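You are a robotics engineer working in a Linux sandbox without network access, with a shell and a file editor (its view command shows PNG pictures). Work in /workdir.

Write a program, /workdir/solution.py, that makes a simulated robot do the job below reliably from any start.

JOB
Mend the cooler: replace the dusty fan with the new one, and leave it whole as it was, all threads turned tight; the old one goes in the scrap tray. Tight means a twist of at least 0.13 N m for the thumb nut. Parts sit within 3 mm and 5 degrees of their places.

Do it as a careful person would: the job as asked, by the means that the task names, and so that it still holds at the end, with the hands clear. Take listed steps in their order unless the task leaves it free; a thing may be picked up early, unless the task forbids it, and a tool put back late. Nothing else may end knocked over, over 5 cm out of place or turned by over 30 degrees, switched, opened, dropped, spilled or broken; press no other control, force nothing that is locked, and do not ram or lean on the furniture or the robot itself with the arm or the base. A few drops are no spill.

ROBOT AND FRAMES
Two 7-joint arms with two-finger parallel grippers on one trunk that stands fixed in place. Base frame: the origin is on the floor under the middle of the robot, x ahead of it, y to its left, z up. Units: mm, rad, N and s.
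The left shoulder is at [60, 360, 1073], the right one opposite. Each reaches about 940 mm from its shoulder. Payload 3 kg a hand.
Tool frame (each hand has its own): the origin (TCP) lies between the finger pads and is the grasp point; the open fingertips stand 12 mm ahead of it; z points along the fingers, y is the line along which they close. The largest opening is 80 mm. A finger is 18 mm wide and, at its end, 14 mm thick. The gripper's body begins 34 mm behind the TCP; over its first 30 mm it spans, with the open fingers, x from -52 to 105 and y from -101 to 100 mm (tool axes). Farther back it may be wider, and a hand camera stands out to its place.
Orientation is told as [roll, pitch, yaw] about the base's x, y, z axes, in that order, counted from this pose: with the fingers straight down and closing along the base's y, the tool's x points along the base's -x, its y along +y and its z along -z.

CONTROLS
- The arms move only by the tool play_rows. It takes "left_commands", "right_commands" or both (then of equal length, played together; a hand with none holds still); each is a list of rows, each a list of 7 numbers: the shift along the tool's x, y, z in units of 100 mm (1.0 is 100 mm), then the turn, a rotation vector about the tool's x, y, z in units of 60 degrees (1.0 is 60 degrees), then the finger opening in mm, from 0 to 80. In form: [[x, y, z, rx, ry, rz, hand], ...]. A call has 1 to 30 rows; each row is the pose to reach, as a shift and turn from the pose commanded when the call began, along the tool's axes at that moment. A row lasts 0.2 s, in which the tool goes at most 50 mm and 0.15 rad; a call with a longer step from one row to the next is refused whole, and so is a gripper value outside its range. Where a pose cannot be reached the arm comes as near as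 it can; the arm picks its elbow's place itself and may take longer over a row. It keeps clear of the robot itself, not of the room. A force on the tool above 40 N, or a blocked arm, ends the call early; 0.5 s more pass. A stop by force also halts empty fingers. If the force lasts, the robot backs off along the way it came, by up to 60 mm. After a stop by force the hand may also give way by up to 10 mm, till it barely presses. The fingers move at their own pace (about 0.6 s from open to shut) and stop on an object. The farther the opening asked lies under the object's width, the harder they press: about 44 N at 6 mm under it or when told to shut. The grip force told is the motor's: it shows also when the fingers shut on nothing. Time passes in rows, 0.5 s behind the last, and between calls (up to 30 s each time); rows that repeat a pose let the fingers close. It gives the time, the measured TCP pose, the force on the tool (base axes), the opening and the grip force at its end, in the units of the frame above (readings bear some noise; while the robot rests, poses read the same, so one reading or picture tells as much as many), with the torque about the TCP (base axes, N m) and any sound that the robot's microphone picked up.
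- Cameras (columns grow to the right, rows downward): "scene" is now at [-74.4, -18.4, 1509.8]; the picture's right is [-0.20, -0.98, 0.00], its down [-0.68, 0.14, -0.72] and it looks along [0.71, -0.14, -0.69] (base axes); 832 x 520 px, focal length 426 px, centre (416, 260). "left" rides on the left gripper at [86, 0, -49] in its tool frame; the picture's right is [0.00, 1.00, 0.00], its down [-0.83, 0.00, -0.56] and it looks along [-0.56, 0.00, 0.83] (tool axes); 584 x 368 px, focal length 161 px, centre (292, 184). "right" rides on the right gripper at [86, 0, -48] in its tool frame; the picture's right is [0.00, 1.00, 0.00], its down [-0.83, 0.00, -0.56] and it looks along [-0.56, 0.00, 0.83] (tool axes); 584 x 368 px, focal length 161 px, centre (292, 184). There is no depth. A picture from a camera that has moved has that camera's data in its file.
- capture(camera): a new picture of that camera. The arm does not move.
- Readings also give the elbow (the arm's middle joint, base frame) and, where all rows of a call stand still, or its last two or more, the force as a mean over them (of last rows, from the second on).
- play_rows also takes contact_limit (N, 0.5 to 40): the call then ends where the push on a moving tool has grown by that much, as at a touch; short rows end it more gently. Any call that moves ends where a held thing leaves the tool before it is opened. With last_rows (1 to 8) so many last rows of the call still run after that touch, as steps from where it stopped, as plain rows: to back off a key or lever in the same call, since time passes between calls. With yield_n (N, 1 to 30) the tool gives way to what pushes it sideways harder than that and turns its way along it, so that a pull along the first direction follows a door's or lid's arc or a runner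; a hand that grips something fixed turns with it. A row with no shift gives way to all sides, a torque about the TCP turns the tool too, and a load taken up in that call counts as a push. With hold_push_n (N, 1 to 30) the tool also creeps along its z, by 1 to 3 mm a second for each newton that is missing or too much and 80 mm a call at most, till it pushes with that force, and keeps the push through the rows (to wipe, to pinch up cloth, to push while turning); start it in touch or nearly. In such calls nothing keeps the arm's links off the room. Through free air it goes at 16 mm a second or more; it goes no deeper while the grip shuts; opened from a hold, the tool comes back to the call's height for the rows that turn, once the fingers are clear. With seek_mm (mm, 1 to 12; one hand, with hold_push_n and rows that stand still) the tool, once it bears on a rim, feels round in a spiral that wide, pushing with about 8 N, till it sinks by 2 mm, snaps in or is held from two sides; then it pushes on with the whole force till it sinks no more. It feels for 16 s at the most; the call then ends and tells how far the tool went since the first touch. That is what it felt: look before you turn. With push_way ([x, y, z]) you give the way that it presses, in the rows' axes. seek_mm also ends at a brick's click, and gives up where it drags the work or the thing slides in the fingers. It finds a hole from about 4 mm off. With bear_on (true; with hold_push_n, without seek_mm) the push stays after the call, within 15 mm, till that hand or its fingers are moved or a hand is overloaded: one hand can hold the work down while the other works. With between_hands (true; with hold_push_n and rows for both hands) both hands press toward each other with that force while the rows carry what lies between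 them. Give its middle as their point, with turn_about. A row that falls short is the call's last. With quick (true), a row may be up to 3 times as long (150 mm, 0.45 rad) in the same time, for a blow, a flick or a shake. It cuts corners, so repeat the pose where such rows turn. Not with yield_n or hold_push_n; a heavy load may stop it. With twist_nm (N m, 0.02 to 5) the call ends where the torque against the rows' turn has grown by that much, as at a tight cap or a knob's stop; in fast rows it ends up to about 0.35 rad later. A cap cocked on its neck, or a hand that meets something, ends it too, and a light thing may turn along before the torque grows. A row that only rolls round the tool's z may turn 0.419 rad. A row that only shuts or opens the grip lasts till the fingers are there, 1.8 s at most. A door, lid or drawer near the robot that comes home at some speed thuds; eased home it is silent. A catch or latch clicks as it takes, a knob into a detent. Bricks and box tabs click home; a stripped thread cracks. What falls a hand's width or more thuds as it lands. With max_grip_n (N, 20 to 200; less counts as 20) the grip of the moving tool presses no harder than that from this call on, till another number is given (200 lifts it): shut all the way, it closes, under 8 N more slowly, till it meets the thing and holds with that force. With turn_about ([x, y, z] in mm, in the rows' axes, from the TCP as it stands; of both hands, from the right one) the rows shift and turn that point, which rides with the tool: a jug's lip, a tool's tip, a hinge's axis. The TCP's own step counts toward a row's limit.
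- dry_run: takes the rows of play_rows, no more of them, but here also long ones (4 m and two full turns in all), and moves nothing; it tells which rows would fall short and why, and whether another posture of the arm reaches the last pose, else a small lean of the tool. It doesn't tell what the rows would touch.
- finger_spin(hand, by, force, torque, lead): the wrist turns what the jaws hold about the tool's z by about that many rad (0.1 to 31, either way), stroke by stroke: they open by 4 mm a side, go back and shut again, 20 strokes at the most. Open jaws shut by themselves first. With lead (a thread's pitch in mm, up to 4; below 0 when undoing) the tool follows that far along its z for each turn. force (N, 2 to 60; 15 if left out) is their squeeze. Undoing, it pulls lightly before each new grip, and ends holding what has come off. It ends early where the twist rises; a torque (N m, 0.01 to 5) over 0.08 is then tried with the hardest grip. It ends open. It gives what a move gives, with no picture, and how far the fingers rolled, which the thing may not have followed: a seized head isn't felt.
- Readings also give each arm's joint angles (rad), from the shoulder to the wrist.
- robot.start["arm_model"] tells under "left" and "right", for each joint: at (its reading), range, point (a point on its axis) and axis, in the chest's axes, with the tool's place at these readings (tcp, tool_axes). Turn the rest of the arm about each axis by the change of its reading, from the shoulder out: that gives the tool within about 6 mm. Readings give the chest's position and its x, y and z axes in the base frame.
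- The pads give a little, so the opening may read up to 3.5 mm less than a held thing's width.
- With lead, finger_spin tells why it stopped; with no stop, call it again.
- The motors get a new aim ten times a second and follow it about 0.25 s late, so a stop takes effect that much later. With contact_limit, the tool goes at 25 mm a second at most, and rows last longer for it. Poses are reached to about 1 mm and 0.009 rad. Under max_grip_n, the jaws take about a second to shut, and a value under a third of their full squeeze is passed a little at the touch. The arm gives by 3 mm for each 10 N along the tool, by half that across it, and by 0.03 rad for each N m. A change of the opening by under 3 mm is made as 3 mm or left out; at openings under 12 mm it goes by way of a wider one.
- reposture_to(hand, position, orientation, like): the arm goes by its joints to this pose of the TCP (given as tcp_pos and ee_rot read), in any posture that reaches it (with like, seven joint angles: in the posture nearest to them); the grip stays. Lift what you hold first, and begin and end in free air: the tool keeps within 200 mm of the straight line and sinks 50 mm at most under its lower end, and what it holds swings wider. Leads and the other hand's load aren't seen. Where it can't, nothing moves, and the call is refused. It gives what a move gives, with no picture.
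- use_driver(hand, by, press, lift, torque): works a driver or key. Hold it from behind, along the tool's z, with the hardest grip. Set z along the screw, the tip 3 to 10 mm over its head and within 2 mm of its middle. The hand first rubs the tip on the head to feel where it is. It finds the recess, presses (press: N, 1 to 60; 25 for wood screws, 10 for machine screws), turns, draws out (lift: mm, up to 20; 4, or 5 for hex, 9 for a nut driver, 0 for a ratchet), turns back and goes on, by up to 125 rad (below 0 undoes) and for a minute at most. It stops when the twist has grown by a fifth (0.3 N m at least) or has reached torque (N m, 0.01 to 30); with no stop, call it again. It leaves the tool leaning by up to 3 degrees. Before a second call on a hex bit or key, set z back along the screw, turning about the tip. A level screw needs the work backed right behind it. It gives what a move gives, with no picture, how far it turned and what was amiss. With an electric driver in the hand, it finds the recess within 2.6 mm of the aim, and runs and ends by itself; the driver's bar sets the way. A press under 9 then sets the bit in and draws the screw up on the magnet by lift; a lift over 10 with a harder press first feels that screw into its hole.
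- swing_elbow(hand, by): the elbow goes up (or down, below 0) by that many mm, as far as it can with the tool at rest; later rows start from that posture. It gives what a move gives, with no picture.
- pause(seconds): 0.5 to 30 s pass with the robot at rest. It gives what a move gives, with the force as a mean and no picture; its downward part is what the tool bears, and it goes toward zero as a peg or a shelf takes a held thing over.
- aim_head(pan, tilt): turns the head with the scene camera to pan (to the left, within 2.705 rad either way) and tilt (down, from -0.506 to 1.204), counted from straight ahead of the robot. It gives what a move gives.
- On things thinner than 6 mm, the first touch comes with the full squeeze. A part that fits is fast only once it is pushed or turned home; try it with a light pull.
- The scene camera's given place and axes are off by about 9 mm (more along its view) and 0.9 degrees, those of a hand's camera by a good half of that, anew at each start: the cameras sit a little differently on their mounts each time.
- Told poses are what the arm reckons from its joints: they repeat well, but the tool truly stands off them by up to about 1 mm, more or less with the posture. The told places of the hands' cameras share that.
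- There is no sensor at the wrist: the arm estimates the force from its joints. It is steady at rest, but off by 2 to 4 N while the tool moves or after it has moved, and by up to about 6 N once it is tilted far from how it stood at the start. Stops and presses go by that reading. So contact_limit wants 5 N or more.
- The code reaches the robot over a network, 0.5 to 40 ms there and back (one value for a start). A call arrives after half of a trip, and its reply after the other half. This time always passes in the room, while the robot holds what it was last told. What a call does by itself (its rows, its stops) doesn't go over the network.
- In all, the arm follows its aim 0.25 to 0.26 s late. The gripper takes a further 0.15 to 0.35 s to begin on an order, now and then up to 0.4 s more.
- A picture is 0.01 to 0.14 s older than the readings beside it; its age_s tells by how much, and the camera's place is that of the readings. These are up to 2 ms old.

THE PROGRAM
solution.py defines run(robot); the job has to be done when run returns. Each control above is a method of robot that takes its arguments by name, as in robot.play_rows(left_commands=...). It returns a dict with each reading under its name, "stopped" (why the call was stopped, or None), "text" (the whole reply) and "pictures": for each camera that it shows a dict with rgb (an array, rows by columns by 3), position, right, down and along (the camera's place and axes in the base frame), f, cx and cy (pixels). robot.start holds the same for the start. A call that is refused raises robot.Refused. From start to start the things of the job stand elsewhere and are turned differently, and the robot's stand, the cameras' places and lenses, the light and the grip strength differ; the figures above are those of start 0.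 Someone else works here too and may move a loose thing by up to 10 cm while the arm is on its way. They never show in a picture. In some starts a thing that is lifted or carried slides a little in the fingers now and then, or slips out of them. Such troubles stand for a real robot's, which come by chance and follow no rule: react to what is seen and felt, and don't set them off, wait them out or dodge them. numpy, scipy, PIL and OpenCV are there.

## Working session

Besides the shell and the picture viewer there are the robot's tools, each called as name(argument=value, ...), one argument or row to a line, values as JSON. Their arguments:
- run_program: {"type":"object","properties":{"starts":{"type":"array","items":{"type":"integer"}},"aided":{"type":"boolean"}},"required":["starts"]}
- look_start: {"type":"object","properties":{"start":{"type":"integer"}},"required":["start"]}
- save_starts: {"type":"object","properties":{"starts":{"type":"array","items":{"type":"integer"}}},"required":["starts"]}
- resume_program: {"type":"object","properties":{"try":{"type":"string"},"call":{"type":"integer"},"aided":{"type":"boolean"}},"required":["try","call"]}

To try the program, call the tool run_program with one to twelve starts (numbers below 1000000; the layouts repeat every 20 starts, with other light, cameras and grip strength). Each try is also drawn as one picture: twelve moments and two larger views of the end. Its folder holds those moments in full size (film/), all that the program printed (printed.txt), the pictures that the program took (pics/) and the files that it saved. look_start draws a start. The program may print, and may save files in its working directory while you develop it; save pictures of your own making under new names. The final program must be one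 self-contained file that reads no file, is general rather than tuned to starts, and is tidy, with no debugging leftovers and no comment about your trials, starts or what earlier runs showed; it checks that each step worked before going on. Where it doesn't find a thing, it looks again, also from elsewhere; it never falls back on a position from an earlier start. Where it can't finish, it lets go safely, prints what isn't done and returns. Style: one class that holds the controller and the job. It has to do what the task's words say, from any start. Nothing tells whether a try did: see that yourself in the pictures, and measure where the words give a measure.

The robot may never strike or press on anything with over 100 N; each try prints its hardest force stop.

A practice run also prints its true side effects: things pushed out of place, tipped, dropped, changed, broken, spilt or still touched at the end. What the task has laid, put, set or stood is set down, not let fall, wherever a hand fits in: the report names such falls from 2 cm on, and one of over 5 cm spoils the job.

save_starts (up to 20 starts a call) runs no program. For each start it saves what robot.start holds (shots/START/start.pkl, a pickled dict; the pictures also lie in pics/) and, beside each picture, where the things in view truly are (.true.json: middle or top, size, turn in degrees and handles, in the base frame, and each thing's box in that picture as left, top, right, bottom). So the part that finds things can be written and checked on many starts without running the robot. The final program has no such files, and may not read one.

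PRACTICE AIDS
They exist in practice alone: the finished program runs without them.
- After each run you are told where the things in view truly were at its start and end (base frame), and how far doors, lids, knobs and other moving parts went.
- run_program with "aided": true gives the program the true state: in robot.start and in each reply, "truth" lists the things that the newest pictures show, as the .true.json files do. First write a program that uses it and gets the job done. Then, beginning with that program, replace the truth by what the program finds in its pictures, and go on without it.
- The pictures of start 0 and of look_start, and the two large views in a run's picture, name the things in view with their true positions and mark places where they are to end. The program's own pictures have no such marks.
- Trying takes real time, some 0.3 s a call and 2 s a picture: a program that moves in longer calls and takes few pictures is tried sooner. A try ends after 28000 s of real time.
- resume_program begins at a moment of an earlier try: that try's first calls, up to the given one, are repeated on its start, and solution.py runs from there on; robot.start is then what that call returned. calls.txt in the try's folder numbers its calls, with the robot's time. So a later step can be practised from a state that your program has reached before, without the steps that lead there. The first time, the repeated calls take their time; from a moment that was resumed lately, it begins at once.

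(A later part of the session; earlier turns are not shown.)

```bash
cd /workdir && wc -l dev/main.py && sed -n 1,400p dev/main.py
```

```text
1106 dev/main.py
"""Mends a laptop cooler: takes it apart, swaps the dusty fan for the new one and rebuilds it.

Poses are 4 x 4 matrices in the base frame (mm, rad). A hand's pose has its origin at the TCP, z up
along the fingers, y along their closing line and the camera on its -x side. The board's pose has
its origin on the table, midway between the two studs. Things are found by fitting their known
edges to the pictures of the hand's camera.
"""
from contextlib import suppress
from itertools import product
from types import SimpleNamespace

import cv2
import numpy as np
from numpy import pi
from numpy.linalg import inv, norm
from scipy.spatial.transform import Rotation


# ---------------------------------------------------------------------------------------- poses

def frame(shift=(0, 0, 0), turn=(0, 0, 0)):
    pose = np.eye(4)
    pose[:3, :3], pose[:3, 3] = Rotation.from_rotvec(turn).as_matrix(), shift
    return pose


def place(x, y, z, yaw=0.0, pitch=0.0):
    return frame((x, y, z), (0, 0, yaw)) @ frame(turn=(0, pitch, 0))


def above(pose, height):
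    return frame((0, 0, height)) @ pose


def apply(pose, points):
    return np.asarray(points, float) @ pose[:3, :3].T + pose[:3, 3]


def heading(pose):
    return np.arctan2(pose[1, 0], pose[0, 0])


def between(start, end):
    """The shift and the turn that lead from one pose to another, in the first one's axes."""
    step = inv(start) @ end
    return step[:3, 3], Rotation.from_matrix(step[:3, :3]).as_rotvec()


def apart(one, other):
    return norm(one[:2, 3] - other[:2, 3])


# --------------------------------------------------------------------------------------- shapes
# A shape has one row for each edge point: x, y, z, the outward normal, the height of the wall
# under the edge, and a tint: weights on the log of r, g and b that score higher inside than out.

BRIGHT, DARK, BLACK = (0.33, 0.33, 0.33), (-0.33, -0.33, -0.33), (0.5, 0, -1.1)
BRASS, COPPER, STEEL = (0.5, 0.8, -0.7), (0.9, 0, -0.9), (0, 0.3, 1.2)
BLUE, RED = (-1, 0, 1), (1, -0.5, -0.5)


def line(corners, z, tint, wall=0, gap=2):
    """Edge points along a line that runs anticlockwise round a face."""
    corners, rows = np.array(corners, float), []
    for start, end in zip(corners, corners[1:]):
        length = norm(end - start)
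        way, count = (end - start) / length, max(1, round(length / gap))
        rows += [[*(start + way * length * (k + 0.5) / count), z, way[1], -way[0], wall, *tint]
                 for k in range(count)]
    return np.array(rows)


def box(x0, x1, y0, y1, z, tint, wall=0, gap=2):
    return line([(x0, y0), (x1, y0), (x1, y1), (x0, y1), (x0, y0)], z, tint, wall, gap)


def ring(x, y, radius, z, tint, count, wall=0, arc=(0, 2 * pi)):
    angles = arc[0] + (np.arange(count) + 0.5) / count * (arc[1] - arc[0])
    return np.array([[x + radius * c, y + radius * s, z, c, s, wall, *tint]
                     for c, s in zip(np.cos(angles), np.sin(angles))])


def moved(shape, shift):
    return shape + np.r_[shift, np.zeros(6)]


def fan_case(tint, wall):
    return np.vstack([line([(-2, -27), (29, -27), (29, 27), (-2, 27)], 12, tint, wall, 3),
                      ring(-2, 0, 27, 12, tint, 24, wall, (pi / 2, 3 * pi / 2))])


NUT = np.vstack([ring(0, 0, 9, 13, BRASS, 28), ring(0, 0, 1.75, 13, DARK, 12)])
UPENDED_NUT = np.vstack([moved(NUT[:28], (0, 0, -2.5)), NUT[28:]])
LYING_NUT = np.vstack([line(edge, z, BRASS, gap=1) for edge, z in (  # from above, collar at +x
    ([(4.2, 8.6), (-4, 8.6)], 9), ([(-4, -8.6), (4.2, -8.6)], 9), ([(-5, 7), (-5, -7)], 17),
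    ([(5.2, -8), (5.2, -5)], 15), ([(5.2, 5), (5.2, 8)], 15), ([(6.2, -4.6), (8.3, -4.6)], 9),
    ([(8.3, 4.6), (6.2, 4.6)], 9), ([(8.3, -3.5), (8.3, 3.5)], 12.5))])
BAR_OUTLINE = line([(6.1, -34), (6.1, 34), (4, 37.5), (-4, 37.5), (-6.1, 34), (-6.1, -34),
                    (-4, -37.5), (4, -37.5), (6.1, -34)], 4, STEEL, gap=3)
BAR = np.vstack([BAR_OUTLINE, ring(0, 30, 1.9, 4, DARK, 16), ring(0, -30, 1.9, 4, DARK, 16)])
PIPE = np.vstack([
    line([(6.6, -65.2), (9.4, -59.6), (26.2, -50.9), (29.7, -46.6), (31.5, -41), (31.5, -10),
          (30.5, -4.6), (27.8, 0.3), (20, 4.8)], 16, COPPER, 3),
    line([(19.2, -4.9), (22.3, -11), (22.3, -38), (19.5, -44), (2.8, -51.7), (-3, -63.8)],
         16, COPPER, 3),
    line([(15.2, 15.2), (-15.2, 15.2), (-15.2, -15.2), (15.2, -15.2)], 12, COPPER, 9.5),
    line([(-6, -66.7), (-13.4, -66.7), (-13.4, -121.3), (-6, -121.3)], 13, COPPER, 1)])
NEW_FAN = np.vstack([fan_case(BLACK, 12), ring(0, 0, 7.9, 11, BRIGHT, 28)])
OLD_FAN = np.vstack([fan_case(BRIGHT, 0), ring(0, 0, 18.2, 11.8, DARK, 36),
                     ring(0, 0, 9.3, 11, BRIGHT, 20)])
TRAY = line([(54, -52), (54, 52), (47, 59), (-47, 59), (-54, 52), (-54, -52), (-47, -59), (47, -59),
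             (54, -52)], 21, RED, wall=19, gap=4)

SCREW_PADS = [(-80, 52), (-80, -38), (-80, -124), (22, -42), (24, 52)]
BOARD_MARKS = np.vstack([ring(x, y, 3.75, 13.8, BRIGHT, 14) for x, y in SCREW_PADS]
                        + [moved(NUT, (0, y, 34)) for y in (30, -30)]
                        + [moved(OLD_FAN[-56:], (-36, -94, 14))])
BOARD = np.vstack([box(-86, 30, -131, 57, 14, BLUE, gap=6), moved(PIPE[::2], (0, 0, 14)),
                   BOARD_MARKS[70:]])


# -------------------------------------------------------------------------------------- pictures

def project(view, points):
    local = apply(inv(view.camera), points)
    return local[..., :2] / np.maximum(local[..., 2:], 1) * view.focal + view.centre


def sample(image, pixels, mode=cv2.INTER_LINEAR):
    grid = np.asarray(pixels, np.float32).reshape(len(pixels), -1, 2)
    return cv2.remap(image, grid, None, mode).reshape(pixels.shape[:-1] + image.shape[2:])


def tone(rgb):
    return np.log(np.maximum(rgb, 0) + 12)


def plan_view(view, centre, z, cells, cell):
    """The picture and its mask, redrawn on a level plane: rows along x, columns along y."""
    steps = np.arange(-cells, cells + 1) * cell
    points = np.stack(np.broadcast_arrays(centre[0] + steps[:, None], centre[1] + steps, z), -1)
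    pixels = project(view, points)
    return sample(view.rgb, pixels), sample(view.mask, pixels, cv2.INTER_NEAREST)


def search(view, shape, centre, span, yaws, cell, count):
    """The likeliest level poses of a shape within span of a centre, by edge correlation."""
    rim, cells = int(norm(shape[:, :2], axis=1).max() / cell) + 3, int(span / cell)
    size, layers = cv2.getOptimalDFTSize(2 * (cells + rim) + 1), []
    for key in np.unique(shape[:, [2, 6, 7, 8]], axis=0):
        image, mask = plan_view(view, centre, centre[2] + key[0], cells + rim, cell)
        slope = -np.dstack(np.gradient(cv2.GaussianBlur(tone(image) @ key[1:], (0, 0), 1)))
        slope *= cv2.erode(mask, np.ones((7, 7)))[..., None] / (norm(slope, axis=2)[..., None] + 0.04)
        layers.append((shape[(shape[:, [2, 6, 7, 8]] == key).all(1)],
                       np.fft.rfft2(slope, (size, size), (0, 1))))
    scores = []
    for yaw in yaws:
        turn, total = place(0, 0, 0, yaw)[:2, :2].T, 0
        for edges, spectrum in layers:
            stencil = np.zeros((size, size, 2))
            np.add.at(stencil, tuple(np.round(edges[:, :2] @ turn / cell).astype(int).T),
                      edges[:, 3:5] @ turn)
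            total = total + (spectrum * np.fft.rfft2(stencil, axes=(0, 1)).conj()).sum(2)
        scores.append(np.fft.irfft2(total, (size, size))[rim:rim + 2 * cells + 1,
                                                         rim:rim + 2 * cells + 1])
    best, which, poses = np.max(scores, 0), np.argmax(scores, 0), []
    for _ in range(count):
        i, j = np.unravel_index(best.argmax(), best.shape)
        poses.append(place(*(centre + np.array([i - cells, j - cells, 0]) * cell), yaws[which[i, j]]))
        best[max(0, i - 6):i + 7, max(0, j - 6):j + 7] = -np.inf
    return poses


def trace(view, shape, pose, reach):
    """Looks up to reach pixels across each of a shape's edge points for the edge in the picture."""
    points, normals = shape[:, :3].copy(), np.c_[shape[:, 3:5], np.zeros(len(shape))]
    facing = ((apply(inv(pose), view.camera[:3, 3]) - points) * normals).sum(1) > 0
    points[:, 2] -= shape[:, 5] * facing
    pixels = project(view, apply(pose, points))
    along = project(view, apply(pose, points + 0.1 * np.cross((0, 0, 1), normals))) - pixels
    along /= norm(along, axis=1)[:, None] + 1e-12
    across = along[:, ::-1] * (1, -1)
    outward = project(view, apply(pose, points + 0.1 * normals)) - pixels
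    across *= np.sign((outward * across).sum(1))[:, None]

    offsets = np.arange(-reach - 1.5, reach + 1.6, 0.25)
    strip = pixels[:, None] + across[:, None] * offsets[:, None]
    seen = sample(view.mask, strip, cv2.INTER_NEAREST).all(1)
    colours = sum(sample(view.rgb, strip + side * along[:, None], cv2.INTER_CUBIC)
                  for side in (-0.7, 0.7)) / 2
    tints = (tone(colours) * shape[:, None, 6:]).sum(2)
    drops, offsets, each = tints[:, :-8] - tints[:, 8:], offsets[4:-4], np.arange(len(shape))
    peak = (drops * (1 - 0.4 * (offsets / reach) ** 2))[:, 2:-2].argmax(1) + 2
    contrast = drops[each, peak]

    # Blur mixes colours linearly, so the edge's exact place is taken from the plain colours.
    steps = colours[:, :-8] - colours[:, 8:]
    steps = (steps * steps[each, peak][:, None]).sum(2)
    for _ in range(3):
        peak = np.clip(peak + steps[each[:, None], peak[:, None] + (-1, 0, 1)].argmax(1) - 1,
                       1, len(offsets) - 2)
    before, top, after = (steps[each, peak + k] for k in (-1, 0, 1))
    bend = np.minimum(before - 2 * top + after, -1e-9)
    offset = offsets[peak] + 0.25 * np.clip(0.5 * (before - after) / bend, -1, 1)

    weights = (seen & (contrast > 0.12)) * np.minimum(1, contrast / 0.4)
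    return SimpleNamespace(
        points=points, pixels=pixels + across * offset[:, None], across=across * weights[:, None],
        quality=((weights > 0) & (abs(offset) < 0.8)).sum() / max(seen.sum(), len(shape) / 2))


def misfit(view, edges, pose):
    return ((project(view, apply(pose, edges.points)) - edges.pixels) * edges.across).sum(1)


def solve(residuals, spread, outlier):
    """Robust least squares, for unknowns that are expected to lie within their spread of zero."""
    spread, x, unit = np.array(spread, float), np.zeros(len(spread)), np.eye(len(spread))
    for _ in range(5):
        errors = residuals(x * spread)
        slopes = np.array([(residuals((x + 1e-3 * e) * spread) - errors) / 1e-3 for e in unit])
        weighted = slopes * 4 / (1 + (errors / outlier) ** 2)
        x -= np.linalg.solve(weighted @ slopes.T + unit, weighted @ errors + x)
    return x * spread


def fit(views, shape, pose, spread):
    """Refines a pose; gives it with the share of edge points that the poorest view bears out."""
    for reach in (4, 3, 2, 1.5):
        traces = [trace(view, shape, pose, reach) for view in views]

        def residuals(x):
            trial = pose @ frame(x[:3], x[3:])
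            return np.concatenate([misfit(*pair, trial) for pair in zip(views, traces)])

        step = solve(residuals, spread, reach / 4)
        pose = pose @ frame(step[:3], step[3:])
    return pose, min(trace(view, shape, pose, 2).quality for view in views)


def best_fit(views, shape, poses, spread):
    return max((fit(views, shape, pose, spread) for pose in poses),
               key=lambda result: result[1], default=(None, 0))


def fit_leaning(views, shape, pose, spin):
    """Fits a thing that may lean and lie higher or lower than a pose that the first view gave."""
    ray = views[0].camera[:3, 3] - pose[:3, 3]
    leans = (0, -0.12, 0.12, -0.27, 0.27)
    trials = [frame(ray / ray[2] * rise) @ pose @ frame(turn=(roll, pitch, 0))
              for rise, roll, pitch in product(range(-18, 19, 3), leans, leans)]
    trials.sort(key=lambda trial: -sum(trace(view, shape[::2], trial, 2).quality for view in views))
    return best_fit(views, shape, trials[:6], (5, 5, 5, 0.1, 0.1, spin))


def brass_patches(view):
    """The outlines of all that has the colour of a nut."""
    tones = tone(cv2.resize(view.rgb, None, fx=3, fy=3)) - np.median(tone(view.rgb), (0, 1))
    red, green, blue = cv2.split(cv2.GaussianBlur(tones, (0, 0), 1.5))
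    brass = cv2.morphologyEx(np.uint8(green - blue - abs(red - green) > 0.2), cv2.MORPH_OPEN,
                             np.ones((9, 9)))
    outlines, _ = cv2.findContours(brass, cv2.RETR_EXTERNAL, cv2.CHAIN_APPROX_NONE)
    return [np.float32(outline[:, 0] - 1) / 3 for outline in outlines]


def brass_middle(views, point):
    """The point in space that the brass patches nearest to a given point agree on."""
    pixels = []
    for view in views:
        pixel = project(view, point)
        middles = [(outline.min(0) + outline.max(0)) / 2 for outline in brass_patches(view)]
        pixels.append(min(middles, key=lambda middle: norm(middle - pixel), default=pixel))
    return point + solve(lambda x: np.concatenate(
        [project(view, point + x) - pixel for view, pixel in zip(views, pixels)]), (20, 20, 20), 20)


# ---------------------------------------------------------------------------------- the cooler

def thing(name, shape, grips, seat=None, turns=(0,), **traits):
    """A thing of the job. Grips are (hand's pose on it, width); those as wide as the first one
    serve at the seat. Turns are those that leave the thing the same."""
    defaults = dict(
        top=12,       # how high it is
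        seat_gap=80,  # the jaws' opening where it sits on the board
        catch=0,      # how high it stays when it misses its pins or studs
        play=1,       # how far off it may be lowered onto them
        thread=0,     # how high it stands at the start of its thread
        rock=0.002,   # how far it may lean where it lies
        tumbled=False, pose=None, held=None)
    return SimpleNamespace(name=name, shape=shape, grips=grips, seat=seat, turns=turns,
                           **{**defaults, **traits})


def footprint(part, pose):
    return apply(pose, part.shape[:, :3] * (1, 1, 0))


def fingertips(opening):
    return np.array([(x, side * (opening / 2 + y), -FINGERTIP)
                     for x, y, side in product((-9, -3, 3, 9), (0, 5, 10, 15), (-1, 1))])


BAR_GRIPS = [(place(0, 0, 17.5, pi / 2), 6), (place(0, 0, 17.5), 24)]
PIPE_GRIPS = [(place(26.8, -26, 21, pi / 2), 9), (place(26.8, -26, 21, -pi / 2), 9),
              (place(2, -94, 17), 54.6), (place(2, -94, 17, pi), 54.6)]
FAN_GRIPS = ([(place(8, 0, 15, yaw), 54) for yaw in (0, pi)]
             + [(place(0, 0, 15, yaw), 58) for yaw in (pi / 2, -pi / 2)])

# The ways a nut can lie. A tumbled one is taken by its round sides and set down with the hand as in
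# TIPPING: it then topples from its head onto its side, or from its side onto its foot.
ALL_ROUND = np.arange(8) * pi / 4
UPRIGHT = dict(tumbled=False, top=13, turns=ALL_ROUND, grips=[(place(0, 0, 14.3, pi / 2), 18)])
UPENDED = dict(tumbled=True, top=13, turns=ALL_ROUND, grips=[(place(-3.4, 0, 16.2, 0, -0.44), 18)])
LYING, LEANING = (
    dict(tumbled=True, top=18, turns=(0,),
         grips=[(place(0, 0, 17), 18)] + [(place(x, 0, z, yaw), width) for yaw in (pi / 2, -pi / 2)])
    for x, z, width in ((1.6, 19.5, 13), (0, 16, 19.3)))
TIPPING = place(5.7, 0, 16, 0, pi / 4)

# What stands fixed on the table, as low corner, high corner and height in the board's frame: the
# base plate, the circuit board, its memory slot, its ports, the fan's pins and the studs.
FIXTURES = [((-96, -154), (40, 69), 5), ((-86, -131), (30, 57), 15), ((-74, -31), (-46, 47), 20),
            ((-41, 41), (17, 60), 22), ((-64, -120), (-55, -68), 27), ((-3, -33), (3, 33), 43)]
TRAY_FLOOR = 4

TABLE_GUESS = 740
SHOULDERS = {"left": (60, 360), "right": (60, -360)}
RESTS = {"left": (400, 400, 1080), "right": (500, -290, 1050)}
REACH = (270, 795)
FINGERTIP = 12
DOWN = np.diag([-1.0, 1, -1, 1])  # from a hand's pose to the robot's tool frame, and back
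HAND_HULL = np.array([(x, y, 46) for x in (-105, 52) for y in (-25, 25)]
                     + [(x, y, 34) for x in (-28, 28) for y in range(-100, 101, 50)])

OVERVIEWS = [(480, -150), (560, -40), (420, -280), (420, 20)]
CALIBRATION_VIEWS = [(-15, 50, 100), (-15, -140, 100), (-70, -90, 80), (-10, -10, 95, pi / 2),
                     (-110, 10, 95, pi / 2, 0.3), (-70, -42, 90, pi, 0.45), (-70, -20, 80, pi),
                     (-20, -70, 90, pi / 2)]
LOOKOUTS = [(-40, -40, 170), (-20, 140, 170), (-20, -200, 170), (-130, -120, 170), (-130, 100, 170),
            (20, 260, 170), (-60, 0, 120, pi / 2), (-60, -60, 120, pi)]
MAP_CELLS, MAP_CELL = 150, 3.0

STROKE, PITCH, TIGHT = 1.2, 0.7, (0.18, 0.15)
PECKS = [(0, 0)] + [(r * np.cos(a), r * np.sin(a)) for r in (1, 2)
                    for a in np.arange(6 * r) * pi / 3 / r]
GOOD_FIT, SURE_FIT, TRIES = 0.5, 0.63, 10


class CoolerRepair:
    """Drives the arms and does the job, one checked step after the other."""

    def __init__(self, robot):
        self.robot, self.reading = robot, robot.start
        self.aim, self.jaws = {}, {}
        for self.hand in SHOULDERS:
            self.adopt_reading()
        self.mount = {hand: np.eye(4) for hand in SHOULDERS}
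        self.board, self.load = place(0, 0, TABLE_GUESS), None
        self.room = self.wall = self.map_centre = None
        self.load_width, self.failed_grips = 0, []

        self.nuts = [thing(f"{side} thumb nut", NUT, seat=place(0, y, 34), seat_gap=24, catch=4.3,
                           play=1.3, thread=4.3, **UPRIGHT)
                     for side, y in (("left", 30), ("right", -30))]
        self.bar = thing("clamp bar", BAR, BAR_GRIPS, place(0, 0, 30), (0, pi), top=13,
                         seat_gap=20, catch=12.4, play=1.3)
        self.pipe = thing("heat pipe", PIPE, PIPE_GRIPS, place(0, 0, 14), top=16, seat_gap=13.5,
                          catch=4, rock=0.03)
        self.old_fan = thing("dusty fan", OLD_FAN, FAN_GRIPS, place(-36, -94, 14), seat_gap=66)
        self.new_fan = thing("new fan", NEW_FAN, FAN_GRIPS, self.old_fan.seat, seat_gap=66,
                             catch=9, play=0.8)
        self.tray = thing("scrap tray", TRAY, [(place(-40, 0, 110), 64)], turns=(0, pi), top=21)
        self.things = [*self.nuts, self.bar, self.pipe, self.old_fan, self.new_fan, self.tray]

    # ------------------------------------------------------------------------------------ the job

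    def run(self):
        steps = [("find the cooler, the new fan and the tray", self.get_bearings)]
        steps += [(f"take off the {part.name}", self.take_off, part)
                  for part in (*self.nuts, self.bar, self.pipe)]
        steps += [("put the dusty fan in the scrap tray", self.scrap, self.old_fan)]
        steps += [(f"fit the {part.name}", self.put_on, part)
                  for part in (self.new_fan, self.pipe, self.bar)]
        steps += [(f"tighten the {nut.name}", self.screw_on, nut) for nut in self.nuts[::-1]]
        steps += [("check the whole", self.inspect)]
        try:
            while steps:
                _, action, *arguments = steps[0]
                action(*arguments)
                steps.pop(0)
            print("Done: the cooler has its new fan and the dusty one lies in the scrap tray.")
        except (RuntimeError, self.robot.Refused) as trouble:
            print(f"Stopped: {trouble}. Not done: {'; '.join(step[0] for step in steps)}.")
        try:
            self.withdraw()
        except (RuntimeError, self.robot.Refused) as trouble:
            print(f"The hand is not back at rest: {trouble}.")

    def get_bearings(self):
        self.hand = "left"
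```

```bash
cd /workdir && sed -n 400,760p dev/main.py
```

```text
        self.hand = "left"
        self.change_to("right")
        self.find_board()
        self.calibrate()
        for part in (*self.nuts, self.bar, self.pipe, self.old_fan):
            part.pose = self.board @ part.seat
        view = self.survey()
        for sought in (self.tray, self.new_fan):
            self.hunt(sought, view)

    def take_off(self, part):
        """Takes a part off the board, undoing it if it is a nut, and lays it on the table."""
        self.survey()
        for _ in range(TRIES):
            self.locate(part)
            if self.lies_free(part):
                return
            if self.pick(part):
                self.lay_aside(part)
        raise RuntimeError(f"the {part.name} would not come off")

    def scrap(self, part):
        self.survey()
        for _ in range(TRIES):
            self.locate(self.tray)
            self.locate(part)
            if self.in_tray(part):
                return
            if self.pick(part):
                spots = [self.tray.pose @ place(0, 0, TRAY_FLOOR, turn - heading(part.held))
                         for turn in self.tray.turns]
                spot = min(spots, key=lambda pose: self.strain(pose @ part.held))
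                if self.hand != "right" or not self.set_down(part, spot):
                    self.lay_aside(part)
        raise RuntimeError(f"the {part.name} did not get into the tray")

    def put_on(self, part):
        """Brings a part to its seat; one that won't go in is laid down and gripped afresh."""
        self.survey()
        for _ in range(TRIES):
            self.locate(part)
            if self.seated(part, part.thread):
                return
            lay_flat = self.lies_free(part) and not part.tumbled
            if self.pick(part):
                fit_grip = lay_flat and self.hand == "right" and self.load_width == part.grips[0][1]
                if not (fit_grip and self.insert(part)):
                    self.lay_aside(part)
        raise RuntimeError(f"the {part.name} would not go into its place")

    def screw_on(self, nut):
        for _ in range(3):
            self.put_on(nut)
            tight = self.reach_for(nut, STROKE / 2) and self.tighten(nut)
            self.locate(nut)
            if tight and self.seated(nut):
                return
            if tight:
                self.take_off(nut)
        raise RuntimeError(f"the {nut.name} did not come tight")

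    def inspect(self):
        for part in (*self.nuts, self.pipe, self.new_fan):
            self.locate(part)
            if not self.seated(part):
                raise RuntimeError(f"the {part.name} is out of its place")
        self.scrap(self.old_fan)

    def withdraw(self):
        """Sets down whatever is still held and takes the hand away."""
        if self.load:
            part, pose = self.load, self.aim[self.hand]
            self.feel_down(above(pose, -self.height(pose @ inv(part.held))), np.inf)
            self.release(part, part.seat_gap)
        self.rest()

    def seated(self, part, rise=0):
        shift, turn = between(self.board @ part.seat, part.pose)
        turned = min(abs((turn[2] + same + pi) % (2 * pi) - pi) for same in part.turns)
        return (norm(shift[:2]) < 2.7 and -1.8 < shift[2] < rise + 1.8 and not part.tumbled
                and part.pose[2, 2] > np.cos(0.06) and (turned < 0.06 or part.thread > 0))

    def lies_free(self, part):
        return not self.skyline(part, footprint(part, part.pose), 0).any()

    def in_tray(self, part):
        points = apply(inv(self.tray.pose) @ part.pose, part.shape[:, :3])
        return (abs(points) < TRAY[:, :3].max(0)).all()

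    # ----------------------------------------------------------------------------------- handling

    def choose_grip(self, part):
        """The hand, turn, grip, width and opening that suit a part best as it lies."""
        if part.seat is not None and self.seated(part, part.thread):
            turn = min(part.turns, key=lambda t: -np.cos(heading(part.pose) + t - heading(self.board)))
            return "right", turn, *part.grips[0], part.seat_gap

        options = []
        for hand, turn, (grip, width), spare, lift in product(SHOULDERS, part.turns, part.grips,
                                                              (16, 7), (0, 3.5, 6.5)):
            grip, gap = above(grip, lift), width + spare
            main = width == part.grips[0][1]
            if lift > 0 and (part.tumbled and main or grip[2, 3] - FINGERTIP > part.top - 2.9):
                continue
            pose = part.pose @ place(0, 0, 0, turn) @ grip
            clash = self.clash(part, pose, gap)
            failures = sum(3 + 6 * (gap == tried and pose[2, 3] < failed[2, 3] + 2)
                           for failed, tried in self.failed_grips
                           if apart(pose, failed) < 5 and abs(pose[:2, 1] @ failed[:2, 1]) > 0.9)
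            cost = (self.strain(pose, hand) + 15 * (hand != "right") + self.crowding(pose) / 4
                    + 3 * (clash > 0) + 4 * clash + failures
                    + 2.5 * (not main) + (spare < 16) + lift / 3)
            options.append((cost, hand, turn, grip, width, gap))
        return min(options, key=lambda option: option[0])[1:]

    def reach_for(self, part, roll=0.0):
        """Brings the open fingers down round a part. False if they meet something on the way."""
        hand, turn, part.held, self.load_width, gap = self.choose_grip(part)
        part.pose = part.pose @ place(0, 0, 0, turn)
        pose = part.pose @ part.held @ place(0, 0, 0, roll)
        self.change_to(hand)
        hover = self.clear_of_things(above(pose, 20), gap)
        self.travel(hover, gap)
        self.settle(hover)
        if self.move([pose], step=3, contact_limit=8):
            return True
        self.failed_grips.append((pose, gap))
        self.move([hover], step=10)
        return False

    def pick(self, part):
        """Grips a part and lifts it free with a light pull. False if it is not in the hand then."""
        threaded = part.thread > 0 and self.seated(part, part.thread)
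        if threaded and self.seated(part):
            part.pose[2, 3] = (self.board @ part.seat)[2, 3]
        if not self.reach_for(part, -STROKE / 2 * threaded):
            if part.thread and not threaded and len(self.failed_grips) % 2 == 0:
                self.drag(part)
            return False
        gap = self.jaws[self.hand]
        if threaded:
            self.turn_nut(part, 1, self.strokes_to(part, part.thread) + 7)
            self.move([self.aim[self.hand] @ place(0, 0, 0, STROKE / 2)])
        self.set_jaws(0)
        self.load = part
        if self.holding() and (part.tumbled or self.check_hold(part)):
            lifted = self.move([above(self.aim[self.hand], 8)], step=1.5, contact_limit=8)
            if lifted and self.holding():
                if part.tumbled and self.load_width == part.grips[0][1]:
                    part.held = TIPPING
                return True
        self.failed_grips.append((part.pose @ part.held, gap))
        self.release(part, gap)
        return False

    def drag(self, nut):
        """Presses on a nut that the fingers can't get round, and draws it to more open ground."""
        lane = list(product(range(10, 50, 5), (-9, 0, 9), (0,)))
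        way = min((place(*nut.pose[:3, 3], yaw) for yaw in ALL_ROUND),
                  key=lambda pose: self.skyline(nut, apply(pose, lane), 0).sum())[:3, 0]
        presses = [place(*nut.pose[:3, 3], yaw) @ place(0, 0, nut.top + FINGERTIP)
                   for yaw in ALL_ROUND]
        press = min(presses, key=lambda pose: self.strain(pose) + self.crowding(pose)
                    + self.clash(nut, pose, 0))
        hover = self.clear_of_things(above(press, 10), 0)
        self.travel(hover, 0)
        if abs(self.feel_down(press, np.inf)) < 4:
            self.move([frame(28 * way) @ self.aim[self.hand]], step=4, contact_limit=15)
        self.move([above(self.aim[self.hand], 30)], step=10)

    def check_hold(self, part):
        """Works out how a part lies in the shut fingers, which centre it and square it up."""
        shift, _ = between(part.pose @ part.held, self.told())
        part.held = part.held @ place(shift[0], 0, shift[2])
        expected = self.told() @ inv(part.held)
        shape = BAR_OUTLINE if part is self.bar and self.seated(part) else part.shape
        pose, quality = fit([self.look()], shape, expected, (3, 3, 0.01, 1e-4, 1e-4, 0.01))
        return self.hand != "right" or (quality > 0.35 and apart(pose, expected) < 2.5)

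    def check_slide(self, part):
        """Looks whether the held part has slid towards the fingertips, and allows for that."""
        expected = self.told() @ inv(part.held)
        pose, quality = best_fit([self.look()], part.shape,
                                 [above(expected, -slide) for slide in range(0, 11, 2)],
                                 (0.1, 0.3, 1, 1e-4, 1e-4, 0.003))
        slide = expected[2, 3] - pose[2, 3]
        if quality > GOOD_FIT and slide > 2:
            part.held = above(part.held, slide)

    def holding(self):
        if self.load and abs(self.reading[self.hand + "_width"] - self.load_width + 1) > 2.5:
            part, self.load = self.load, None
            pose = self.told() @ inv(part.held)
            pose = place(*pose[:3, 3], heading(pose))
            fall = np.median(self.clearance(part, footprint(part, pose), 0))
            part.pose = above(pose, -max(0, fall))
        return self.load is not None

    def release(self, part, gap):
        part.pose, self.load = self.told() @ inv(part.held), None
        self.set_jaws(gap)
        self.move([above(self.aim[self.hand], 30)], step=10)

    def carry(self, part, target):
        """Carries a part to a place over the target, only as high as things on the way ask."""
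        hull = np.vstack([footprint(part, inv(part.held)), HAND_HULL])
        hands = self.sweep(self.route(self.aim[self.hand], target @ part.held, hull), 15)
        needs = [pose[2, 3] + 10 - self.clearance(part, apply(pose, hull), 20, floor=16).min()
                 for pose in hands]
        path = [above(pose, max(needs[max(0, k - 1):k + 2]) - pose[2, 3])
                for k, pose in enumerate(hands)]
        arrived = self.move(path, step=20)
        if self.holding() and arrived and not part.tumbled:
            self.check_slide(part)
        return self.holding() and arrived

    def feel_down(self, pose, slow):
        """Lowers the hand till it bears on something; gives its height over the pose then."""
        height = self.aim[self.hand][2, 3] - pose[2, 3]
        pose = above(self.aim[self.hand], -height)
        while height > -5:
            steps = []
            while height > -5 and len(steps) < 30:
                height -= 4 if height > slow + 4 else 1.5
                steps.append((above(pose, height), self.jaws[self.hand]))
            if not self.play(steps, contact_limit=7):
                break
        return self.told()[2, 3] - pose[2, 3]

    def set_down(self, part, spot):
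        """Sets the held part down at a spot. False if it is lost or something is in the way."""
        if not self.carry(part, spot):
            return False
        gap = self.feel_down(spot @ part.held, 8)
        if not self.holding() or gap > 7:
            return False
        self.release(part, self.load_width + 12)
        return True

    def lay_aside(self, part):
        """Lays the held part on a free spot of the table. If it is lost, the hand only opens."""
        tried = []
        while self.holding():
            if len(tried) == 4:
                raise RuntimeError(f"the {part.name} could not be laid down")
            tried.append(self.free_spot(part, tried))
            self.set_down(part, tried[-1])

    def insert(self, part):
        """Lowers the held part into its seat, trying round about if it stays up on the pins."""
        seat = above(self.board @ part.seat, part.thread)
        if not self.carry(part, seat):
            return False
        for x, y in PECKS[:7 if part.rock > 0.01 else None]:
            pose = seat @ place(x * part.play, y * part.play, 0) @ part.held
            self.settle(above(pose, part.catch + 6))
            gap = self.feel_down(pose, np.inf)
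            if not self.holding():
                return False
            if gap < 0.55 * part.catch:
                self.release(part, part.seat_gap)
                return True
            self.move([above(pose, part.catch + 6)], step=5)
        return False

    def strokes_to(self, nut, rise):
        now = between(self.board @ nut.seat, nut.pose)[0][2]
        return round(abs(rise - now) / PITCH * 2 * pi / STROKE)

    def turn_nut(self, nut, way, strokes):
        """Turns a nut by short strokes that keep the fingers off the bar: way 1 undoes it."""
        seat, squeeze = self.board @ nut.seat, 12 if way > 0 else 15
        for _ in range(0, strokes, 3):
            start, steps, rise = self.aim[self.hand], [], 0
            for _ in range(3):
                now = between(seat, nut.pose)[0][2]
                lead = np.clip(now + way * PITCH * STROKE / 2 / pi, 0, nut.thread) - now
                steps += [(start @ place(0, 0, rise + lead * k / 3, way * STROKE * k / 3), squeeze)
                          for k in range(4)]
                rise, nut.pose = rise + lead, above(nut.pose, lead)
                steps += [(start @ place(0, 0, rise, way * STROKE * k / 3), nut.seat_gap)
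                          for k in range(3, -1, -1)]
            if not self.play(steps):
                raise RuntimeError(f"the hand met something while it turned the {nut.name}")

    def tighten(self, nut):
        """Runs a nut down, then turns it till the wrist feels the twist. True if it did."""
        self.turn_nut(nut, -1, self.strokes_to(nut, 0) - 4)
        start, tight = self.aim[self.hand], False
        for twist in [TIGHT[0]] * 18 + [TIGHT[1]] * 3:
            self.move([start])
            self.reading = self.robot.finger_spin(hand=self.hand, by=STROKE, force=25,
                                                  torque=twist, lead=PITCH)
            self.adopt_reading()
            tight = "rose to the torque" in (self.reading["stopped"] or "")
            if tight:
                break
        self.move([above(self.aim[self.hand], 30)], step=10)
        return tight

    # -------------------------------------------------------------------------------------- sight

    def look(self):
        """A picture of the working hand's camera, with that hand masked out."""
        picture = self.robot.capture(camera=self.hand)["pictures"][self.hand]
        axes = Rotation.from_matrix(np.array([picture[k] for k in ("right", "down", "along")]).T)
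        view = SimpleNamespace(
            rgb=np.asarray(picture["rgb"], np.float32), focal=picture["f"],
            camera=frame(picture["position"], axes.as_rotvec()) @ self.mount[self.hand],
            centre=np.array([picture["cx"], picture["cy"]]) - 0.5,
            mask=np.ones(np.shape(picture["rgb"])[:2], np.uint8))
        half = self.reading[self.hand + "_width"] / 2
        hulls = [[(x, y, z) for x in (-22, 30) for y in (-104, 104) for z in (33, 45)]]
        for side in (-1, 1):
            hulls.append([(x, side * (half + y), z) for x in (-10, 10) for y in (0.5, 16)
                          for z in (-13, 12)])
            hulls.append([(x, side * (half + y), z) for x in (-13, 12)
                          for y, z in ((5, 5), (19, 5), (12, 45), (46, 45))])
        for hull in hulls:
            pixels = project(view, apply(self.told(), hull)).round().astype(np.int32)
            cv2.fillConvexPoly(view.mask, cv2.convexHull(pixels), 0)
        return view

    def look_from(self, pose, jaws=80):
        """A picture from a pose, or from nearer the shoulder if the hand has no room there."""
        self.change_to("right")
        for _ in range(40):
            out = np.r_[pose[:2, 3] - SHOULDERS["right"], 0]
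            if norm(out) < REACH[0]:
                pose = frame(out * 8 / norm(out)) @ pose
            elif norm(out) > REACH[1] or self.crowding(pose) > 0:
                pose = frame(-out * 8 / norm(out)) @ pose
        self.travel(self.clear_of_things(pose, jaws), jaws)
        return self.look()

    def find_board(self):
        for x, y in OVERVIEWS:
            view = self.look_from(place(x, y, TABLE_GUESS + 260))
            guess = search(view, BOARD, (x + 120, y, TABLE_GUESS), 280,
                           np.arange(-0.6, 0.61, 0.1), 3, 1)[0]
            view = self.look_from(guess @ place(-20, -40, 160))
            poses = search(view, BOARD, guess[:3, 3], 45,
                           heading(guess) + np.arange(-0.12, 0.13, 0.04), 1.5, 2)
            pose, quality = best_fit([view], BOARD_MARKS, poses, (5, 5, 8, 0.02, 0.02, 0.05))
            if quality > GOOD_FIT:
                self.board = place(*pose[:2, 3], TABLE_GUESS, heading(pose))
                return
        raise RuntimeError("the cooler is not in sight")

    def calibrate(self):
        """Finds the board's pose and the camera's true seat on the hand, from views all round."""
        views, traces = [], []
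        for spot in CALIBRATION_VIEWS:
            view = self.look_from(self.board @ place(*spot))
            poses = [search(view, BOARD_MARKS, above(self.board, z)[:3, 3], 32,
                            heading(self.board) + np.array([-0.04, 0, 0.04]), 1, 1)[0]
                     for z in (-10, 0, 10)]
            pose, quality = best_fit([view], BOARD_MARKS, poses, (5, 5, 8, 0.02, 0.02, 0.05))
            if quality > GOOD_FIT:
                views.append(view)
                traces.append(trace(view, BOARD_MARKS, pose, 2))
```

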